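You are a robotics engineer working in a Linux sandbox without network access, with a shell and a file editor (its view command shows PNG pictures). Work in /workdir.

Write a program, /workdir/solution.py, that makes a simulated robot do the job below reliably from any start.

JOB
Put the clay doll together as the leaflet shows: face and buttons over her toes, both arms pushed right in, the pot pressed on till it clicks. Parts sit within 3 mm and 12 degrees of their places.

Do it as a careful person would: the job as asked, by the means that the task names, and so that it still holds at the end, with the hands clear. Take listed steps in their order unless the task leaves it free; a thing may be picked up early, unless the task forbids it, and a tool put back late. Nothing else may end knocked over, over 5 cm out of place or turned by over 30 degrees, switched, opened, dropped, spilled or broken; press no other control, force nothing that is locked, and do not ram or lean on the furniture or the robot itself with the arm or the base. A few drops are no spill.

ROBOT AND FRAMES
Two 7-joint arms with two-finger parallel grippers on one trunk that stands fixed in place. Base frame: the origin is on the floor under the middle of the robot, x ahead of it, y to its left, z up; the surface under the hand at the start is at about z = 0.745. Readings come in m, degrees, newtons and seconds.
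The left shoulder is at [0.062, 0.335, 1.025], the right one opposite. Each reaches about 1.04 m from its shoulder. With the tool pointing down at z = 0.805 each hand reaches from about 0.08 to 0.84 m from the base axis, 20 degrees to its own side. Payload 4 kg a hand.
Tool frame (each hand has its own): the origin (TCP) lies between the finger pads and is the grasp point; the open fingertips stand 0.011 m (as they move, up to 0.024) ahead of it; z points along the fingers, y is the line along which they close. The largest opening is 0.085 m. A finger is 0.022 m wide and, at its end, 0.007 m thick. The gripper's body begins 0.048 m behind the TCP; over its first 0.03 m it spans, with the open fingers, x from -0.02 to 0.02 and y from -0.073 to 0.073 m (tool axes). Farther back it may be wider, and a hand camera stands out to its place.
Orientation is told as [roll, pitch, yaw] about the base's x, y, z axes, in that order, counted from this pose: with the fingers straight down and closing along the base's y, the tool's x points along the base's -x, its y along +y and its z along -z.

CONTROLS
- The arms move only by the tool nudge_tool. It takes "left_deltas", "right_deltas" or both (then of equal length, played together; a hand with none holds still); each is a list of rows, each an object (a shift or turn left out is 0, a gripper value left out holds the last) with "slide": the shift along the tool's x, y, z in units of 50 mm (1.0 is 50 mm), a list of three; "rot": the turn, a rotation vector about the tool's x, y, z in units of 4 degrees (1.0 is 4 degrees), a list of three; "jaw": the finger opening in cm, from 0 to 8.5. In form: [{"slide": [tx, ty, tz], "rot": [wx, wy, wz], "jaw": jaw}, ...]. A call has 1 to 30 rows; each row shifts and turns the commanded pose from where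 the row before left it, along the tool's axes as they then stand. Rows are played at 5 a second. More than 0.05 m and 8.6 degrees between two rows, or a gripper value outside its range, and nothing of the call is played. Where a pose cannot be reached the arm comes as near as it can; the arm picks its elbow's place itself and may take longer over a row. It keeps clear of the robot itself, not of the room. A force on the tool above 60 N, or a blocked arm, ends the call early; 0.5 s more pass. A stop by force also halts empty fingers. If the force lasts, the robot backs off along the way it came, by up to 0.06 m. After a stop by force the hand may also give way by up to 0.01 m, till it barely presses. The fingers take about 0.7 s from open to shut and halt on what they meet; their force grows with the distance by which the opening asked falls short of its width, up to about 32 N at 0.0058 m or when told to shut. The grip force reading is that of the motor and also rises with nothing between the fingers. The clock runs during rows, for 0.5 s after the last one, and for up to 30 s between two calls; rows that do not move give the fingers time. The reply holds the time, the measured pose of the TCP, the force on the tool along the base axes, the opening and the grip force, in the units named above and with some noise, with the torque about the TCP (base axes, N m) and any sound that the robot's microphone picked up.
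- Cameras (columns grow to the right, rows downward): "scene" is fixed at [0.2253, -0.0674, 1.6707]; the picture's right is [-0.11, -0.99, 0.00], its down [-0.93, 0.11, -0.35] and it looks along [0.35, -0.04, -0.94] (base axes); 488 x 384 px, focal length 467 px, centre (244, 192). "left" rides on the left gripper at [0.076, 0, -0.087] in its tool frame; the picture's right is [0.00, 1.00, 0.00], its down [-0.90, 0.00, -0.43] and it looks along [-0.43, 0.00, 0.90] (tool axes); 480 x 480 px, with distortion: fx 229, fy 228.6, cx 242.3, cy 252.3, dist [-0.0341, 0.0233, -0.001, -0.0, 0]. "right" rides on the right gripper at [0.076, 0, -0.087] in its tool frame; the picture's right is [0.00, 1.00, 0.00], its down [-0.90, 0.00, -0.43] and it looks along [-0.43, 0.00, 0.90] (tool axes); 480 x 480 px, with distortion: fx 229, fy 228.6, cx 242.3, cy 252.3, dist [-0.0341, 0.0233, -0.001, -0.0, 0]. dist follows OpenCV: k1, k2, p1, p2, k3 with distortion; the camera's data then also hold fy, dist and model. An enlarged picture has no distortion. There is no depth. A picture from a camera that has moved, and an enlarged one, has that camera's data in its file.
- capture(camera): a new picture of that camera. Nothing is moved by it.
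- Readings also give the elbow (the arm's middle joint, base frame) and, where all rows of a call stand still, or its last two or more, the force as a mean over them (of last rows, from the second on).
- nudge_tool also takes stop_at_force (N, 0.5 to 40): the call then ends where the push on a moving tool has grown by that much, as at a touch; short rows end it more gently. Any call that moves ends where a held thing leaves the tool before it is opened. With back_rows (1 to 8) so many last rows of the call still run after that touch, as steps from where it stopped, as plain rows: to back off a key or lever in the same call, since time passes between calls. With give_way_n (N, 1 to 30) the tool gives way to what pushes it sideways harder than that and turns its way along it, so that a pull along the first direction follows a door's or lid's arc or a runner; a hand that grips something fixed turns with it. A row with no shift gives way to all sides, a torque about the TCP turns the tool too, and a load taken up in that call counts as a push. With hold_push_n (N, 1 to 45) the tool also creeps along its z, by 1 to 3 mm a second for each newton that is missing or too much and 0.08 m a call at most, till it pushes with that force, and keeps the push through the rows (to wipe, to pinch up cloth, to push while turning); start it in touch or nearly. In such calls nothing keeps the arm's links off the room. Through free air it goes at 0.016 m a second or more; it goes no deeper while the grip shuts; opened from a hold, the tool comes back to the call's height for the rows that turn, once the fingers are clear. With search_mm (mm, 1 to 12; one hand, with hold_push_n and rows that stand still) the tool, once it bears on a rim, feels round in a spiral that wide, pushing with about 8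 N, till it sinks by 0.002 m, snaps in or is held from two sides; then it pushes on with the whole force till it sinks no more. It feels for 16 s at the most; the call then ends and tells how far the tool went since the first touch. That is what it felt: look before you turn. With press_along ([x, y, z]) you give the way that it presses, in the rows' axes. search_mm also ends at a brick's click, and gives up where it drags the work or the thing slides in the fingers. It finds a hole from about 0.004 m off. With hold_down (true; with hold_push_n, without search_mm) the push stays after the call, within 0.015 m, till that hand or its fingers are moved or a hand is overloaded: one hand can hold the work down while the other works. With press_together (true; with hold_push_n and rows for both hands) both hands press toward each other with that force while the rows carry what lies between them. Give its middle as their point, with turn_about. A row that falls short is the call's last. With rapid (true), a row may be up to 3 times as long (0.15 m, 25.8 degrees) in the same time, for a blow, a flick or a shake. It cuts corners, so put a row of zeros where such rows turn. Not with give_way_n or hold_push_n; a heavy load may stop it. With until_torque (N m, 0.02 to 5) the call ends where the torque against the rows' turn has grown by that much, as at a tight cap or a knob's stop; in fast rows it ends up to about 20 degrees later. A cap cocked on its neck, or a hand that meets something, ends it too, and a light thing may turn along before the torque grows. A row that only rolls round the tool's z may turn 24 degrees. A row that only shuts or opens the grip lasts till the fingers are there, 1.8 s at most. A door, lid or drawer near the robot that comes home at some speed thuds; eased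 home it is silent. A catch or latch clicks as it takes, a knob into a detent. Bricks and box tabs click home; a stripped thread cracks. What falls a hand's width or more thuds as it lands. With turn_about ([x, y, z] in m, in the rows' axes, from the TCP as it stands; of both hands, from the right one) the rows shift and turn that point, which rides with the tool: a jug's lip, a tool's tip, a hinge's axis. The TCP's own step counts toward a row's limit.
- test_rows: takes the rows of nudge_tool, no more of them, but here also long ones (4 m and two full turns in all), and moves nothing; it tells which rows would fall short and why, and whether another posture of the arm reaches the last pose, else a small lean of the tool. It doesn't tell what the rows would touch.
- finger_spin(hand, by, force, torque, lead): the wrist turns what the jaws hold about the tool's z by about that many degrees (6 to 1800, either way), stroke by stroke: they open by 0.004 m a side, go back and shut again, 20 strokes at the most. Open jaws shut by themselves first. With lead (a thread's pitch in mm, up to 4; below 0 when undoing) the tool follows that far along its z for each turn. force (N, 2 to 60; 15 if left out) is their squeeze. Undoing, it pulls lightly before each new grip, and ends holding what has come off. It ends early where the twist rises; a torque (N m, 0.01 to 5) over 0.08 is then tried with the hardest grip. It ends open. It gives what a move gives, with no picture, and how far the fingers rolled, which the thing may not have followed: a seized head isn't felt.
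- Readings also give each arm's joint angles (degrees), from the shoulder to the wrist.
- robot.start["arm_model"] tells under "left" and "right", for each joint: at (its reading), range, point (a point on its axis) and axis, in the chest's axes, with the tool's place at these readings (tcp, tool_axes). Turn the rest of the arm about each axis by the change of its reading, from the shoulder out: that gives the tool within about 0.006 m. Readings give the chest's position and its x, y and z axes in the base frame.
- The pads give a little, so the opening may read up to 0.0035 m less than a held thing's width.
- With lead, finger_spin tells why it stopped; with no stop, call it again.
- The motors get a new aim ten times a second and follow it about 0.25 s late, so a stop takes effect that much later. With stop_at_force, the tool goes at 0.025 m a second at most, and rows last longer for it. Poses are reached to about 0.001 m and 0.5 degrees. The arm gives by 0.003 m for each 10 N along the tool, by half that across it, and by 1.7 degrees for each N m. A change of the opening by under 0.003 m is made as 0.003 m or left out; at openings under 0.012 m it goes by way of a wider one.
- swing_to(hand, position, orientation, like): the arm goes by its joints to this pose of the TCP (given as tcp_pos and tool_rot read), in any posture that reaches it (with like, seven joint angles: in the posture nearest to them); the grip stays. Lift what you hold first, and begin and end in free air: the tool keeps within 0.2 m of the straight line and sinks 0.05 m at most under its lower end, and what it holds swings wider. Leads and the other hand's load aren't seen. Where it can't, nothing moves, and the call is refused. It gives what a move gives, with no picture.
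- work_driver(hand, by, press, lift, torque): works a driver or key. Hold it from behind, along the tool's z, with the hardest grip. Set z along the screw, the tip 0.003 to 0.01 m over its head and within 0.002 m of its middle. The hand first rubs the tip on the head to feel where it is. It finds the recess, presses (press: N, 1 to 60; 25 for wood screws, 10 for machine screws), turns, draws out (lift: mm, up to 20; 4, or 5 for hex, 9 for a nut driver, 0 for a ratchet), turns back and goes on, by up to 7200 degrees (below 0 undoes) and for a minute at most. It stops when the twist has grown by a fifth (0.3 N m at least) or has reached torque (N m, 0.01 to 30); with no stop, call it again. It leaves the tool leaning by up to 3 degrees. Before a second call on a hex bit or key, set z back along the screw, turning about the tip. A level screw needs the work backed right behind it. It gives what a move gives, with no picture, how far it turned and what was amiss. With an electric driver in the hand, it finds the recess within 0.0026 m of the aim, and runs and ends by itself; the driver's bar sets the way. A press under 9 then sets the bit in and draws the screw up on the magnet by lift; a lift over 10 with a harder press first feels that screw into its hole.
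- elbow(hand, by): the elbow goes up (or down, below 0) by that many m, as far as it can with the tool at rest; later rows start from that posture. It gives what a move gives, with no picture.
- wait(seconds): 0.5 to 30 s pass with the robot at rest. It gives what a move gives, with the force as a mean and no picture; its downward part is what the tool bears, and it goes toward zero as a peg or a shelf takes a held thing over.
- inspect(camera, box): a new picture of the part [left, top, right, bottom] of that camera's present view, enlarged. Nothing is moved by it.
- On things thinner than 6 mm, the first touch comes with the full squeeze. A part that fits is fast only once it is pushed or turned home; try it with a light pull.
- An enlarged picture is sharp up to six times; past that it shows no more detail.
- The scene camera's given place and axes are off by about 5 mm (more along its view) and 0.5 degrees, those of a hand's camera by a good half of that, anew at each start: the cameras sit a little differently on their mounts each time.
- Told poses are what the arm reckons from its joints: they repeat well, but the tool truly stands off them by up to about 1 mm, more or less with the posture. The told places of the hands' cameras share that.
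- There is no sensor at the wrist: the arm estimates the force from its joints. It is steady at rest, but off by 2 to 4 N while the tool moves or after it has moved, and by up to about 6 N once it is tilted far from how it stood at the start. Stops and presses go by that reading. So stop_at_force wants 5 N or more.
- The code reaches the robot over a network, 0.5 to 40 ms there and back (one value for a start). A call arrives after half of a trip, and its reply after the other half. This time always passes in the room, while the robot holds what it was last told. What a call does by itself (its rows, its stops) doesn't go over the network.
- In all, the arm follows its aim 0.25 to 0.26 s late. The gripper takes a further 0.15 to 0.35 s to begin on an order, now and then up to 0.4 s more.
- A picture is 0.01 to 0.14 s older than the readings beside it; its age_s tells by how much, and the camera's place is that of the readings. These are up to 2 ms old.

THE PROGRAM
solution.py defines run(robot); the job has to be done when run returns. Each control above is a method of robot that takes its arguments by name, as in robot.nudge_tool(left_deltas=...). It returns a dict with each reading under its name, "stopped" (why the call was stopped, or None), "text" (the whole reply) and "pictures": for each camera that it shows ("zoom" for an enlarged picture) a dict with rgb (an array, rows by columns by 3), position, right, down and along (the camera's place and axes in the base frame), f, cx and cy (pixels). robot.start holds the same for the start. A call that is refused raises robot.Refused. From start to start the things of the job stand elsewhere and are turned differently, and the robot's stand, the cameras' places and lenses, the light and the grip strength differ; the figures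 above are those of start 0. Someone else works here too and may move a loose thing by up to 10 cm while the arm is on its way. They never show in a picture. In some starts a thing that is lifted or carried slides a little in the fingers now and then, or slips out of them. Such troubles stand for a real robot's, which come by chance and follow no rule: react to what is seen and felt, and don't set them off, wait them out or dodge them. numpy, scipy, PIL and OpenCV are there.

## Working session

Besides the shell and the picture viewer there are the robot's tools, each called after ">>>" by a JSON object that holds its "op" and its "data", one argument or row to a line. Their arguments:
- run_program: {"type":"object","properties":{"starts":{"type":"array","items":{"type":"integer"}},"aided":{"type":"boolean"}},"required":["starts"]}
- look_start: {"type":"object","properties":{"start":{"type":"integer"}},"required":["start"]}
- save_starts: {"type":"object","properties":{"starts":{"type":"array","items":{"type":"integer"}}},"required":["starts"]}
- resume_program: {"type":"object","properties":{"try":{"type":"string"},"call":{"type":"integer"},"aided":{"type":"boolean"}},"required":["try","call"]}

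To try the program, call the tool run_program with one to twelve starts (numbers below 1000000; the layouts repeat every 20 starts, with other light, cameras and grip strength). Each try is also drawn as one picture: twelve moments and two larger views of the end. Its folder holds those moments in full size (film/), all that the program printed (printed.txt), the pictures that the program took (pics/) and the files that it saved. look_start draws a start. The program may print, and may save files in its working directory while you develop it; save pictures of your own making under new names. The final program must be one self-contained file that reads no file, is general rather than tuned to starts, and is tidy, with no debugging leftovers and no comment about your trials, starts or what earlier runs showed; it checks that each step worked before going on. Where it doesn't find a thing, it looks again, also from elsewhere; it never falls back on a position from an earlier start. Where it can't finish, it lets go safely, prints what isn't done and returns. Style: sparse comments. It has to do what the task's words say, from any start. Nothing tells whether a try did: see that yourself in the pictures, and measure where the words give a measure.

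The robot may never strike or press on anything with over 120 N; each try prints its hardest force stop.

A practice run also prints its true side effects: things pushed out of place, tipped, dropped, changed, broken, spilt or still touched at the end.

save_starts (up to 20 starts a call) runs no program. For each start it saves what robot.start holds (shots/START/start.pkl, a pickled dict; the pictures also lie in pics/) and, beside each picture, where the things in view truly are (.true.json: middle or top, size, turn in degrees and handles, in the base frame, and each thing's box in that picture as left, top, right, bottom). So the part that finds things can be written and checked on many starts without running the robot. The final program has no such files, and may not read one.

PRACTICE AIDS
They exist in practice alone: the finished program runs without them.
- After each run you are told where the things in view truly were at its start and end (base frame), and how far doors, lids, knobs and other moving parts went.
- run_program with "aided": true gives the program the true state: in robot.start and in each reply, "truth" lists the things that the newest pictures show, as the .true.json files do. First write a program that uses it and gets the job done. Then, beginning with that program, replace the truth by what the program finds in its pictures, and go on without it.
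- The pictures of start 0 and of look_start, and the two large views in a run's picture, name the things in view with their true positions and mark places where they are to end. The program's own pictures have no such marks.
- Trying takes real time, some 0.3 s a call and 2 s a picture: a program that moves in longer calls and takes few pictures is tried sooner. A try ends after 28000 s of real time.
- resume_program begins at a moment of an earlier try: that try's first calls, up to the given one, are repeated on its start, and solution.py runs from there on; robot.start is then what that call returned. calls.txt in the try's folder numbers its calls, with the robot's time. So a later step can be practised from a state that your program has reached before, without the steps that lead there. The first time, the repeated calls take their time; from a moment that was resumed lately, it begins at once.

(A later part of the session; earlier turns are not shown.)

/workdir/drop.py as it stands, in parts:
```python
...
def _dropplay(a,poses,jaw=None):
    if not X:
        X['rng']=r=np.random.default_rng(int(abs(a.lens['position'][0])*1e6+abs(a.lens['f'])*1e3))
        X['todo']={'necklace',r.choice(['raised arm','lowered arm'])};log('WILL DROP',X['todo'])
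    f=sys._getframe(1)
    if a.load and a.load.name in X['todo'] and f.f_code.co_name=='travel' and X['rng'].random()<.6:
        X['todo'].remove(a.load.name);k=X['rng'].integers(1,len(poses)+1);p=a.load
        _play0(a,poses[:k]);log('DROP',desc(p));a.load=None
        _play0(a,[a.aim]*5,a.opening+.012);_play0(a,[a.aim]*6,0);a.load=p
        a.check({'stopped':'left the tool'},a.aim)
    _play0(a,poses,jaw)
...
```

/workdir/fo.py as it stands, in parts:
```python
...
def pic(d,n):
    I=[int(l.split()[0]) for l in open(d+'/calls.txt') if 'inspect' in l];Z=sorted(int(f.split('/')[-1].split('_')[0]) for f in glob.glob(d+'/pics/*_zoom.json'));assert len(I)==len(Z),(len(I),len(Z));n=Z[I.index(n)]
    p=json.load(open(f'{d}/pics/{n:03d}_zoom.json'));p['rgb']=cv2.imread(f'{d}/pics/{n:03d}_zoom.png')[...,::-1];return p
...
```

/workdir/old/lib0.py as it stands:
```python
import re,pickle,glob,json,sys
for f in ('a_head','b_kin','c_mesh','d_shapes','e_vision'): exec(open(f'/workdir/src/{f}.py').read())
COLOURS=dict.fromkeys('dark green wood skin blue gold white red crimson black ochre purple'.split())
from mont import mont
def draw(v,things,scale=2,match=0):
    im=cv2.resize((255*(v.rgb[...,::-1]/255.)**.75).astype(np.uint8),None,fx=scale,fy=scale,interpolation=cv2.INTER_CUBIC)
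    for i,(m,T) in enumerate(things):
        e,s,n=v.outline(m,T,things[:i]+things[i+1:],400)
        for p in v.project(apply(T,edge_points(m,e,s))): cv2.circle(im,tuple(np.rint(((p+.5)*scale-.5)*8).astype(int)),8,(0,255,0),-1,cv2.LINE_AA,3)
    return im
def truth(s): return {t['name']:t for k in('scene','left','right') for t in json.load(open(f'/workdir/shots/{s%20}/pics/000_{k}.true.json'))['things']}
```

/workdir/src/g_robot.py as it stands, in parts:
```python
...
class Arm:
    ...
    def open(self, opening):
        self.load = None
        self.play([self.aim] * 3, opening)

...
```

```bash
cd /workdir && grep -n "#" solution.py | cut -c1-150; grep -n "open(\|import \|truth\|print(" solution.py | grep -v "arm.open\|def open"; sed -n 1,30p solution.py
```

```text
23:# ---------------------------------------------------------------- poses
97:# ---------------------------------------------------------------- kinematics
173:# ---------------------------------------------------------------- shapes
175:# Each colour: two ends in the plane of (red - green, green - blue) / mean, a width, and a range of brightness.
302:# Sizes are in mm. A part's origin is the middle of its underside (an arm's: the root of its peg); she faces -x.
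457:# ---------------------------------------------------------------- vision
814:# ---------------------------------------------------------------- the doll's parts
895:            pinches.append((line[k], axis, 12, 5 + k / 2, [(0, 2.5, 0.6)]))  # wide enough for a bend that lies flat
921:# ---------------------------------------------------------------- the robot
1230:# ---------------------------------------------------------------- finding things
1537:# ---------------------------------------------------------------- taking parts
1782:# ---------------------------------------------------------------- putting parts on
2:from contextlib import suppress
3:from functools import cached_property, lru_cache
4:from itertools import product, takewhile
6:import cv2
7:import numpy as np
8:from scipy.interpolate import CubicSpline
9:from scipy.spatial import cKDTree
10:from scipy.spatial.transform import Rotation
2119:                print(f"Trying again: {trouble}.")
2151:        print("The doll is together.")
2154:        print(f"Not done: {', '.join(missing) or 'pressing the arms right in'} ({trouble}).")
"""Assembles the clay doll: skirt, belt, bodice, necklace, head, pad, pot, then both arms."""
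from contextlib import suppress
from functools import cached_property, lru_cache
from itertools import product, takewhile

import cv2
import numpy as np
from scipy.interpolate import CubicSpline
from scipy.spatial import cKDTree
from scipy.spatial.transform import Rotation

MM = 1e-3
EX, EY, EZ = np.eye(3)
TOOL_DOWN = np.diag([-1.0, 1.0, -1.0])
HANDS = ("left", "right")
TABLE = 0.745


class Trouble(Exception):
    """A step did not work; it may be tried again."""


# ---------------------------------------------------------------- poses

def unit(v):
    v = np.asarray(v, float)
    return v / np.maximum(np.linalg.norm(v, axis=-1, keepdims=True), 1e-12)


def pose(p=(0, 0, 0), R=None):
```

```bash
cd /workdir && md5sum solution.py solution_049.py && ls runs | tail -3
```

```text
f762cde58b49ecbdd9dafc00cbe407e5  solution.py
f762cde58b49ecbdd9dafc00cbe407e5  solution_049.py
048_start17
048_start4
048_start7
```

>>> {"op": "run_program", "data": {
  "starts": [180,181,182,183,184,185,186,187]
}}

```text
start 180: the program ran to its end; ended at 1265 s after 806 calls; force stops 0; side effects: none; picture: runs/049_start180/film.png
truly, at the start (base frame, m): doll skirt middle [0.628, 0.04, 0.788], turned -90.0 degrees; doll belt middle [0.523, 0.12, 0.767], turned -90.0 degrees; doll bodice middle [0.628, 0.12, 0.779], turned -90.0 degrees; doll necklace middle [0.523, 0.04, 0.766], turned -90.0 degrees; doll head middle [0.48, -0.193, 0.772], turned 12.0 degrees; head pad middle [0.523, -0.29, 0.766], turned -90.0 degrees; raised arm middle [0.628, -0.264, 0.83], turned -90.0 degrees; lowered arm middle [0.62, -0.303, 0.789], turned -90.0 degrees; doll pot middle [0.681, -0.128, 0.767], turned -16.0 degrees; doll plinth middle [0.578, -0.085, 0.835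], turned -90.0 degrees; doll board middle [0.578, -0.085, 0.778], turned -90.0 degrees
truly, at the end (base frame, m): doll skirt middle [0.58, -0.083, 0.794], turned -94.0 degrees; doll belt middle [0.58, -0.083, 0.823], turned -92.0 degrees; doll bodice middle [0.58, -0.083, 0.843], turned -92.0 degrees; doll necklace middle [0.58, -0.083, 0.862], turned -92.0 degrees; doll head middle [0.585, -0.083, 0.883], turned -92.0 degrees; raised arm middle [0.583, -0.059, 0.876], turned -94.0 degrees; lowered arm middle [0.572, -0.104, 0.835], turned -93.0 degrees; doll pot middle [0.58, -0.083, 0.92], turned -30.0 degrees; orange t-shirt middle [0.721, 0.355, 0.777], its own corners (two of the hem, then the upper outer ends) [[0.642, 0.35, 0.746], [0.714, 0.358, 0.746], [0.77, 0.256, 0.746], [0.666, 0.432, 0.746]], the middle of its top edge [0.805, 0.332, 0.75], 20% lying open; doll plinth middle [0.58, -0.083, 0.835], turned -93.0 degrees; doll board middle [0.578, -0.085, 0.778], turned -90.0 degrees
The doll is together.

start 181: the program ran to its end; ended at 1275 s after 798 calls; force stops 0; side effects: none; picture: runs/049_start181/film.png
truly, at the start (base frame, m): doll skirt middle [0.628, 0.09, 0.788], turned -90.0 degrees; doll belt middle [0.523, 0.17, 0.767], turned -90.0 degrees; doll bodice middle [0.628, 0.17, 0.779], turned -90.0 degrees; doll necklace middle [0.523, 0.09, 0.766], turned -90.0 degrees; doll head middle [0.727, 0.021, 0.761], turned -47.0 degrees; head pad middle [0.523, -0.24, 0.766], turned -90.0 degrees; raised arm middle [0.628, -0.214, 0.83], turned -90.0 degrees; lowered arm middle [0.62, -0.253, 0.789], turned -90.0 degrees; doll pot middle [0.647, -0.138, 0.767], turned -77.0 degrees; doll plinth middle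 [0.578, -0.035, 0.835], turned -90.0 degrees; doll board middle [0.578, -0.035, 0.778], turned -90.0 degrees; doll leaflet middle [0.855, -0.049, 0.878], turned -92.0 degrees
truly, at the end (base frame, m): doll skirt middle [0.578, -0.035, 0.794], turned -90.0 degrees; doll belt middle [0.578, -0.035, 0.823], turned -90.0 degrees; doll bodice middle [0.578, -0.036, 0.843], turned -91.0 degrees; doll necklace middle [0.578, -0.035, 0.862], turned -90.0 degrees; doll head middle [0.583, -0.035, 0.883], turned -90.0 degrees; raised arm middle [0.58, -0.012, 0.876], turned -95.0 degrees; lowered arm middle [0.569, -0.058, 0.835], turned -90.0 degrees; doll pot middle [0.578, -0.036, 0.92], turned -20.0 degrees; orange t-shirt middle [0.721, 0.405, 0.777], its own corners (two of the hem, then the upper outer ends) [[0.642, 0.4, 0.746], [0.714, 0.408, 0.746], [0.77, 0.306, 0.746], [0.666, 0.482, 0.746]], the middle of its top edge [0.805, 0.382, 0.75], 20% lying open; doll plinth middle [0.578, -0.036, 0.835], turned -90.0 degrees; doll board middle [0.578, -0.035, 0.778], turned -90.0 degrees
The doll is together.

start 182: the program ran to its end; ended at 1416 s after 849 calls; force stops 0; side effects: none; picture: runs/049_start182/film.png
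truly, at the start (base frame, m): doll skirt middle [0.678, 0.14, 0.788], turned -90.0 degrees; doll belt middle [0.573, 0.22, 0.767], turned -90.0 degrees; doll bodice middle [0.678, 0.22, 0.779], turned -90.0 degrees; doll necklace middle [0.573, 0.14, 0.766], turned -90.0 degrees; doll head middle [0.623, -0.103, 0.772], turned -19.0 degrees; head pad middle [0.573, -0.19, 0.766], turned -90.0 degrees; raised arm middle [0.678, -0.164, 0.83], turned -90.0 degrees; lowered arm middle [0.67, -0.203, 0.789], turned -90.0 degrees; doll pot middle [0.709, -0.031, 0.767], turned -13.0 degrees; doll plinth middle [0.628, 0.015, 0.835], turned -90.0 degrees; doll board middle [0.628, 0.015, 0.778], turned -90.0 degrees
truly, at the end (base frame, m): doll skirt middle [0.629, 0.014, 0.794], turned -87.0 degrees; doll belt middle [0.629, 0.014, 0.823], turned -87.0 degrees; doll bodice middle [0.629, 0.014, 0.843], turned -87.0 degrees; doll necklace middle [0.628, 0.014, 0.862], turned -87.0 degrees; doll head middle [0.633, 0.014, 0.883], turned -87.0 degrees; raised arm middle [0.629, 0.036, 0.877], turned -89.0 degrees; lowered arm middle [0.621, -0.008, 0.834], turned -90.0 degrees; doll pot middle [0.629, 0.013, 0.92], turned -17.0 degrees; doll plinth middle [0.629, 0.013, 0.835], turned -88.0 degrees; doll board middle [0.628, 0.015, 0.778], turned -90.0 degrees; orange t-shirt middle [0.771, 0.454, 0.777], its own corners (two of the hem, then the upper outer ends) [[0.692, 0.45, 0.746], [0.764, 0.458, 0.746], [0.82, 0.356, 0.746], [0.716, 0.531, 0.746]], the middle of its top edge [0.855, 0.432, 0.75], 20% lying open
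Trying again: the head isn't where it was.
The doll is together.

start 183: the program ran to its end; ended at 1273 s after 787 calls; force stops 0; side effects: none; picture: runs/049_start183/film.png
truly, at the start (base frame, m): doll skirt middle [0.628, 0.14, 0.788], turned -90.0 degrees; doll belt middle [0.523, 0.22, 0.767], turned -90.0 degrees; doll bodice middle [0.628, 0.22, 0.779], turned -90.0 degrees; doll necklace middle [0.523, 0.14, 0.766], turned -90.0 degrees; doll head middle [0.724, -0.1, 0.762], turned -81.0 degrees; head pad middle [0.523, -0.19, 0.766], turned -90.0 degrees; raised arm middle [0.628, -0.164, 0.83], turned -90.0 degrees; lowered arm middle [0.62, -0.203, 0.789], turned -90.0 degrees; doll pot middle [0.584, -0.099, 0.767], turned -134.0 degrees; doll plinth middle [0.578, 0.015, 0.835], turned -90.0 degrees; doll board middle [0.578, 0.015, 0.778], turned -90.0 degrees; orange t-shirt middle [0.721, 0.454, 0.777], its own corners (two of the hem, then the upper outer ends) [[0.642, 0.45, 0.746], [0.714, 0.458, 0.746], [0.77, 0.356, 0.746], [0.666, 0.531, 0.746]], the middle of its top edge [0.805, 0.432, 0.75], 20% lying open; doll leaflet middle [0.847, 0.014, 0.878], turned -89.0 degrees
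truly, at the end (base frame, m): doll skirt middle [0.577, 0.014, 0.794], turned -92.0 degrees; doll belt middle [0.577, 0.014, 0.823], turned -92.0 degrees; doll bodice middle [0.577, 0.014, 0.843], turned -92.0 degrees; doll necklace middle [0.577, 0.014, 0.862], turned -92.0 degrees; doll head middle [0.582, 0.014, 0.883], turned -92.0 degrees; lowered arm middle [0.568, -0.008, 0.834], turned -91.0 degrees; doll pot middle [0.577, 0.013, 0.92], turned -49.0 degrees; doll plinth middle [0.577, 0.013, 0.835], turned -91.0 degrees; orange t-shirt middle [0.721, 0.454, 0.777], its own corners (two of the hem, then the upper outer ends) [[0.642, 0.45, 0.746], [0.714, 0.458, 0.746], [0.77, 0.356, 0.746], [0.666, 0.531, 0.746]], the middle of its top edge [0.805, 0.432, 0.75], 20% lying open; doll board middle [0.578, 0.015, 0.778], turned -90.0 degrees
The doll is together.

start 184: the program ran to its end; ended at 1322 s after 822 calls; force stops 0; side effects: none; picture: runs/049_start184/film.png
truly, at the start (base frame, m): doll skirt middle [0.578, 0.09, 0.788], turned -90.0 degrees; doll belt middle [0.473, 0.17, 0.767], turned -90.0 degrees; doll bodice middle [0.578, 0.17, 0.779], turned -90.0 degrees; doll necklace middle [0.473, 0.09, 0.766], turned -90.0 degrees; doll head middle [0.635, -0.11, 0.772], turned 95.0 degrees; head pad middle [0.473, -0.24, 0.766], turned -90.0 degrees; raised arm middle [0.578, -0.214, 0.83], turned -90.0 degrees; lowered arm middle [0.57, -0.253, 0.789], turned -90.0 degrees; doll pot middle [0.514, -0.132, 0.767], turned -101.0 degrees; doll plinth middle [0.528, -0.035, 0.835], turned -90.0 degrees; doll board middle [0.528, -0.035, 0.778], turned -90.0 degrees; doll leaflet middle [0.801, 0.032, 0.878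], turned -95.0 degrees; orange t-shirt middle [0.671, 0.405, 0.777], its own corners (two of the hem, then the upper outer ends) [[0.592, 0.4, 0.746], [0.664, 0.408, 0.746], [0.72, 0.306, 0.746], [0.616, 0.482, 0.746]], the middle of its top edge [0.755, 0.382, 0.75], 20% lying open
truly, at the end (base frame, m): doll skirt middle [0.527, -0.036, 0.794], turned -89.0 degrees; doll belt middle [0.528, -0.036, 0.823], turned -89.0 degrees; doll bodice middle [0.527, -0.036, 0.843], turned -89.0 degrees; doll necklace middle [0.528, -0.036, 0.862], turned -89.0 degrees; doll head middle [0.532, -0.036, 0.883], turned -89.0 degrees; head pad middle [0.527, -0.036, 0.903], turned -89.0 degrees; raised arm middle [0.529, -0.013, 0.876], turned -92.0 degrees; lowered arm middle [0.52, -0.059, 0.835], turned -89.0 degrees; doll pot middle [0.528, -0.037, 0.92], turned -103.0 degrees; orange t-shirt middle [0.671, 0.405, 0.777], its own corners (two of the hem, then the upper outer ends) [[0.592, 0.4, 0.746], [0.664, 0.408, 0.746], [0.72, 0.306, 0.746], [0.616, 0.482, 0.746]], the middle of its top edge [0.755, 0.382, 0.75], 20% lying open; doll plinth middle [0.528, -0.037, 0.835], turned -89.0 degrees; doll board middle [0.528, -0.035, 0.778], turned -90.0 degrees
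Trying again: the skirt has slid in the fingers.
The doll is together.

start 185: the program ran to its end; ended at 1055 s after 658 calls; force stops 0; side effects: dl arm up is still touched; picture: runs/049_start185/film.png
truly, at the start (base frame, m): doll skirt middle [0.678, 0.04, 0.788], turned -90.0 degrees; doll belt middle [0.573, 0.12, 0.767], turned -90.0 degrees; doll bodice middle [0.678, 0.12, 0.779], turned -90.0 degrees; doll necklace middle [0.573, 0.04, 0.766], turned -90.0 degrees; doll head middle [0.713, -0.119, 0.772], turned -14.0 degrees; head pad middle [0.573, -0.29, 0.766], turned -90.0 degrees; raised arm middle [0.678, -0.264, 0.83], turned -90.0 degrees; lowered arm middle [0.67, -0.303, 0.789], turned -90.0 degrees; doll pot middle [0.565, -0.183, 0.767], turned 25.0 degrees; doll plinth middle [0.628, -0.085, 0.835], turned -90.0 degrees; doll board middle [0.628, -0.085, 0.778], turned -90.0 degrees
truly, at the end (base frame, m): doll skirt middle [0.606, -0.029, 0.809], turned -93.0 degrees; doll belt middle [0.606, -0.027, 0.837], turned -94.0 degrees; doll bodice middle [0.606, -0.026, 0.857], turned -93.0 degrees; doll necklace middle [0.606, -0.025, 0.877], turned -93.0 degrees; doll head middle [0.611, -0.024, 0.897], turned -93.0 degrees; raised arm middle [0.648, -0.208, 0.855], turned -95.0 degrees; lowered arm middle [0.635, -0.25, 0.815], turned -94.0 degrees; doll pot middle [0.606, -0.022, 0.935], turned -16.0 degrees; doll plinth middle [0.606, -0.027, 0.849], turned -94.0 degrees; doll board middle [0.607, -0.031, 0.793], turned -94.0 degrees; doll leaflet middle [0.902, -0.096, 0.878], turned -93.0 degrees
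Trying again: the skirt catches on the rod.
Trying again: stopped in row 3 (left hand): the arm was blocked; the commanded pose is now the measured one.
Trying again: stopped in row 4 (left hand): the arm was blocked; the commanded pose is now the measured one.
Trying again: the left hand has no free way.
Trying again: the left hand has no free way.
Trying again: the left hand has no free way.
Trying again: the left hand has no free way.
Trying again: the left hand has no free way.
Trying again: the left hand has no free way.
Trying again: the left hand has no free way.
Trying again: the left hand has no free way.
Trying again: the left hand has no free way.
Not done: raised arm, lowered arm (the left hand has no free way).

start 186: the program ran to its end; ended at 1248 s after 778 calls; force stops 0; side effects: none; picture: runs/049_start186/film.png
truly, at the start (base frame, m): doll skirt middle [0.578, 0.04, 0.788], turned -90.0 degrees; doll belt middle [0.473, 0.12, 0.767], turned -90.0 degrees; doll bodice middle [0.578, 0.12, 0.779], turned -90.0 degrees; doll necklace middle [0.473, 0.04, 0.766], turned -90.0 degrees; doll head middle [0.639, -0.145, 0.772], turned 9.0 degrees; head pad middle [0.473, -0.29, 0.766], turned -90.0 degrees; raised arm middle [0.578, -0.264, 0.83], turned -90.0 degrees; lowered arm middle [0.57, -0.303, 0.789], turned -90.0 degrees; doll pot middle [0.479, -0.181, 0.767], turned 6.0 degrees; doll plinth middle [0.528, -0.085, 0.835], turned -90.0 degrees; doll board middle [0.528, -0.085, 0.778], turned -90.0 degrees; orange t-shirt middle [0.671, 0.355, 0.777], its own corners (two of the hem, then the upper outer ends) [[0.592, 0.35, 0.746], [0.664, 0.358, 0.746], [0.72, 0.256, 0.746], [0.616, 0.432, 0.746]],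 the middle of its top edge [0.755, 0.332, 0.75], 20% lying open; doll leaflet middle [0.802, -0.137, 0.878], turned -96.0 degrees
truly, at the end (base frame, m): doll skirt middle [0.528, -0.084, 0.794], turned -94.0 degrees; doll belt middle [0.528, -0.084, 0.823], turned -94.0 degrees; doll bodice middle [0.528, -0.084, 0.843], turned -94.0 degrees; doll necklace middle [0.528, -0.084, 0.862], turned -94.0 degrees; doll head middle [0.533, -0.085, 0.883], turned -94.0 degrees; head pad middle [0.528, -0.084, 0.903], turned -93.0 degrees; raised arm middle [0.531, -0.061, 0.876], turned -95.0 degrees; lowered arm middle [0.519, -0.106, 0.835], turned -93.0 degrees; doll pot middle [0.528, -0.084, 0.92], turned -3.0 degrees; orange t-shirt middle [0.671, 0.355, 0.777], its own corners (two of the hem, then the upper outer ends) [[0.592, 0.35, 0.746], [0.664, 0.358, 0.746], [0.72, 0.256, 0.746], [0.616, 0.432, 0.746]], the middle of its top edge [0.755, 0.332, 0.75], 20% lying open; doll plinth middle [0.528, -0.084, 0.835], turned -91.0 degrees; doll board middle [0.528, -0.085, 0.778], turned -90.0 degrees
The doll is together.

start 187: the program ran to its end; ended at 1309 s after 789 calls; force stops 0; side effects: none; picture: runs/049_start187/film.png
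truly, at the start (base frame, m): doll skirt middle [0.528, 0.04, 0.788], turned -90.0 degrees; doll belt middle [0.423, 0.12, 0.767], turned -90.0 degrees; doll bodice middle [0.528, 0.12, 0.779], turned -90.0 degrees; doll necklace middle [0.423, 0.04, 0.766], turned -90.0 degrees; doll head middle [0.619, -0.228, 0.762], turned -156.0 degrees; head pad middle [0.423, -0.29, 0.766], turned -90.0 degrees; raised arm middle [0.528, -0.264, 0.83], turned -90.0 degrees; lowered arm middle [0.52, -0.303, 0.789], turned -90.0 degrees; doll pot middle [0.638, -0.13, 0.759], turned -94.0 degrees; doll plinth middle [0.478, -0.085, 0.835], turned -90.0 degrees; doll board middle [0.478, -0.085, 0.778], turned -90.0 degrees; doll leaflet middle [0.746, -0.087, 0.878], turned -90.0 degrees; orange t-shirt middle [0.621, 0.355, 0.777], its own corners (two of the hem, then the upper outer ends) [[0.542, 0.35, 0.746], [0.614, 0.358, 0.746], [0.67, 0.256, 0.746], [0.566, 0.432, 0.746]], the middle of its top edge [0.705, 0.332, 0.75], 20% lying open
truly, at the end (base frame, m): doll skirt middle [0.481, -0.084, 0.794], turned -90.0 degrees; doll belt middle [0.48, -0.084, 0.823], turned -90.0 degrees; doll bodice middle [0.48, -0.084, 0.843], turned -90.0 degrees; doll necklace middle [0.48, -0.084, 0.862], turned -90.0 degrees; doll head middle [0.485, -0.084, 0.883], turned -90.0 degrees; head pad middle [0.48, -0.084, 0.903], turned -90.0 degrees; raised arm middle [0.481, -0.061, 0.876], turned -92.0 degrees; lowered arm middle [0.472, -0.107, 0.835], turned -90.0 degrees; doll pot middle [0.48, -0.085, 0.92], turned 138.0 degrees; orange t-shirt middle [0.621, 0.355, 0.777], its own corners (two of the hem, then the upper outer ends) [[0.542, 0.35, 0.746], [0.614, 0.358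, 0.746], [0.67, 0.256, 0.746], [0.566, 0.432, 0.746]], the middle of its top edge [0.705, 0.332, 0.75], 20% lying open; doll plinth middle [0.48, -0.085, 0.835], turned -89.0 degrees; doll board middle [0.478, -0.085, 0.778], turned -90.0 degrees; doll leaflet middle [0.746, -0.087, 0.878], turned -90.0 degrees
The doll is together.
```

```bash
cd /workdir; ls runs/049_start185 runs/049_start185/film; tail -75 runs/049_start185/calls.txt | cut -c1-200; ls runs/049_start185/pics | tail -24
```

```text
runs/049_start185:
calls.txt
film
film.png
pics
printed.txt
solution.py

runs/049_start185/film:
00_0s.png
01_37s.png
02_63s.png
03_110s.png
04_175s.png
05_242s.png
06_305s.png
07_430s.png
08_612s.png
09_802s.png
10_893s.png
11_1055s.png
584 887.3 s nudge_tool
585 888.2 s nudge_tool
586 889.0 s nudge_tool
587 889.7 s nudge_tool
588 890.4 s nudge_tool
589 891.1 s nudge_tool
590 891.8 s nudge_tool
591 892.5 s nudge_tool
592 893.2 s nudge_tool
593 893.9 s nudge_tool
594 894.6 s nudge_tool
595 895.3 s nudge_tool
596 896.0 s nudge_tool
597 896.8 s nudge_tool
598 897.5 s nudge_tool
599 898.2 s nudge_tool
600 899.1 s nudge_tool
601 900.6 s nudge_tool
602 902.1 s nudge_tool
603 905.8 s nudge_tool
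604 908.1 s nudge_tool
605 909.5 s nudge_tool
606 909.6 s inspect
607 909.8 s inspect
608 941.9 s nudge_tool
609 948.6 s nudge_tool
610 955.1 s nudge_tool
611 957.0 s nudge_tool
612 959.1 s nudge_tool
613 959.1 s inspect
614 960.9 s nudge_tool
615 960.9 s inspect
616 962.2 s nudge_tool
617 963.1 s nudge_tool
618 964.1 s nudge_tool
619 965.0 s nudge_tool
620 966.9 s nudge_tool
621 967.6 s nudge_tool
622 968.3 s nudge_tool
623 969.0 s nudge_tool
624 969.7 s nudge_tool
625 970.4 s nudge_tool
626 971.1 s nudge_tool
627 971.8 s nudge_tool
628 972.5 s nudge_tool
629 973.2 s nudge_tool
630 974.2 s nudge_tool
631 974.2 s inspect
632 977.1 s nudge_tool
633 978.9 s nudge_tool
634 981.4 s nudge_tool
635 983.3 s nudge_tool
636 984.9 s nudge_tool
637 984.9 s inspect
638 987.8 s nudge_tool
639 989.1 s nudge_tool
640 989.1 s inspect
641 1005.1 s nudge_tool
642 1005.1 s inspect
643 1020.4 s nudge_tool
644 1020.4 s inspect
645 1023.0 s nudge_tool
646 1023.0 s inspect
647 1027.2 s nudge_tool
648 1027.3 s inspect
649 1030.6 s nudge_tool
650 1030.6 s inspect
651 1033.8 s nudge_tool
652 1033.8 s inspect
653 1050.4 s nudge_tool
654 1050.4 s inspect
655 1052.9 s nudge_tool
656 1052.9 s inspect
657 1055.4 s nudge_tool
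658 1055.4 s inspect
680_zoom.json
680_zoom.png
686_zoom.json
686_zoom.png
689_zoom.json
689_zoom.png
692_zoom.json
692_zoom.png
694_zoom.json
694_zoom.png
696_zoom.json
696_zoom.png
698_zoom.json
698_zoom.png
700_zoom.json
700_zoom.png
702_zoom.json
702_zoom.png
704_zoom.json
704_zoom.png
706_zoom.json
706_zoom.png
708_zoom.json
708_zoom.png
```

View /workdir/runs/049_start185/film.png

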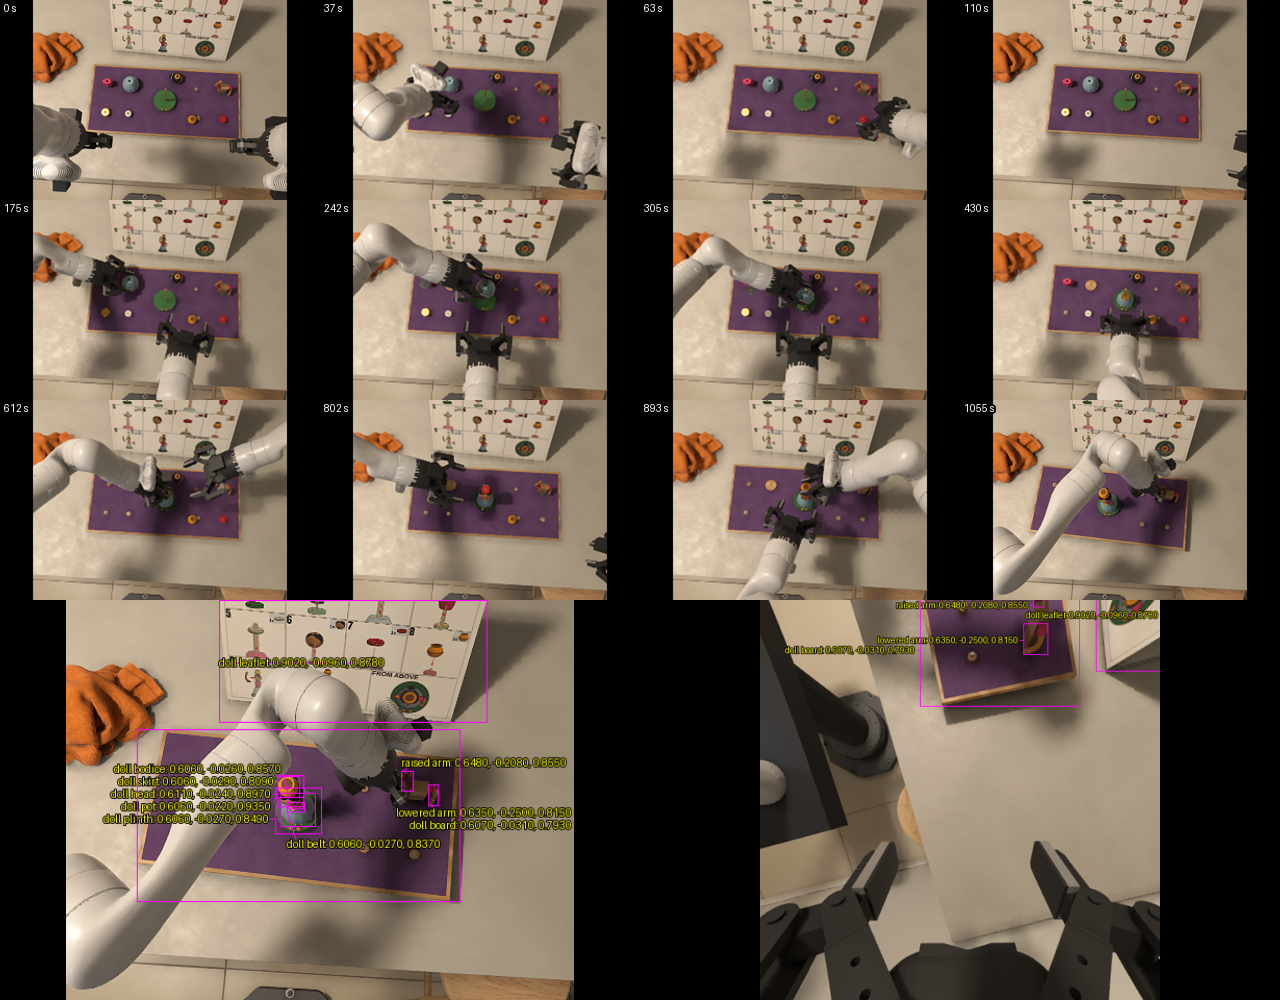

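View /workdir/runs/049_start183/film.png

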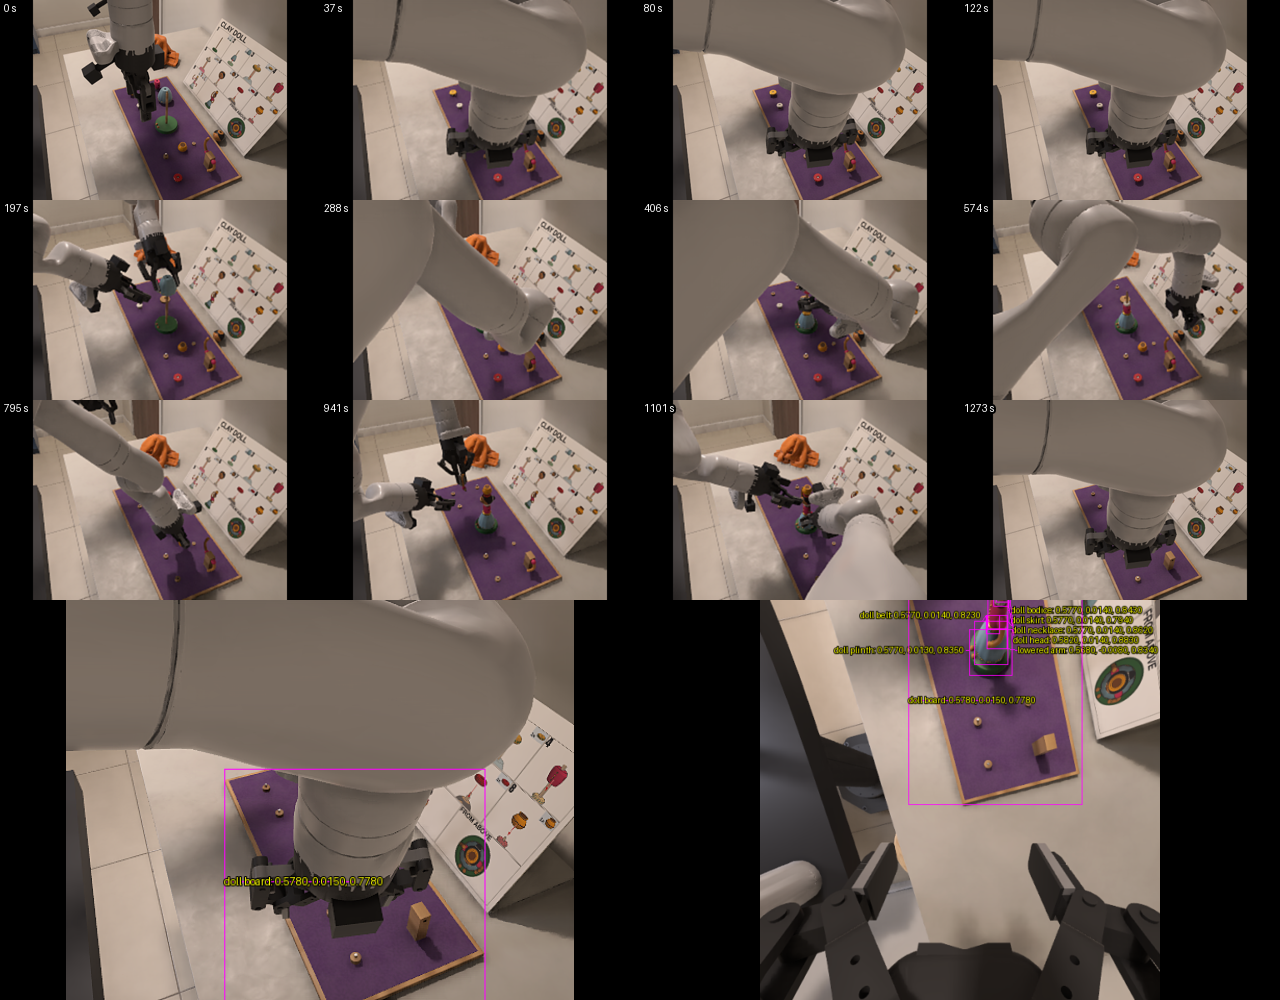

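```bash
cd /workdir && cat > t7.py <<'EOF'
exec(open('fo.py').read())
d='runs/049_start185';ims=[]
for n in (613,615,631,637,640,642):
    p=pic(d,n);im=cv2.resize(np.ascontiguousarray(p['rgb'][...,::-1]),(480,480));im=(255*(im/255.)**.7).astype(np.uint8);cv2.putText(im,str(n),(5,20),0,.7,(0,255,255),2);ims.append(im);print(n,np.array(p['position'])*1000,np.array(p['along']),np.array(p['right']))
cv2.imwrite('/tmp/b.png',np.vstack([np.hstack(ims[:3]),np.hstack(ims[3:])]))
ims=[]
for s in (180,181,182,183,184,186,187):
    Z=sorted(glob.glob(f'runs/049_start{s}/pics/*_zoom.png'),key=lambda f:int(f.split('/')[-1].split('_')[0]))
    im=cv2.resize(cv2.imread(Z[-2]),(400,400));im=(255*(im/255.)**.7).astype(np.uint8);cv2.putText(im,str(s),(5,20),0,.7,(0,255,255),2);ims.append(im)
ims.append(ims[0]*0)
cv2.imwrite('/tmp/c.png',np.vstack([np.hstack(ims[:4]),np.hstack(ims[4:])]))
EOF
./py t7.py; grep -h "draw_out" runs/04[4-8]_start*/log.txt | cut -c1-170 | head -60
```

```text
613 [ 695.9 -225.3  967.4] [-0.1  -0.22 -0.97] [-0.88 -0.44  0.19]
615 [ 697.2 -238.4  948.5] [-0.1  -0.22 -0.97] [-0.88 -0.44  0.19]
631 [ 699.4 -239.   939.4] [-0.1  -0.18 -0.98] [-0.87 -0.46  0.18]
637 [ 684.8 -210.9  938.8] [-0.19 -0.1  -0.98] [-0.85 -0.48  0.21]
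640 [ 686.8 -208.1  959.8] [-0.26 -0.07 -0.96] [-0.83 -0.49  0.26]
642 [ 686.2 -208.3  958.9] [-0.26 -0.06 -0.96] [-0.83 -0.49  0.26]
```

View /tmp/b.png

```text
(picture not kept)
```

View /tmp/c.png

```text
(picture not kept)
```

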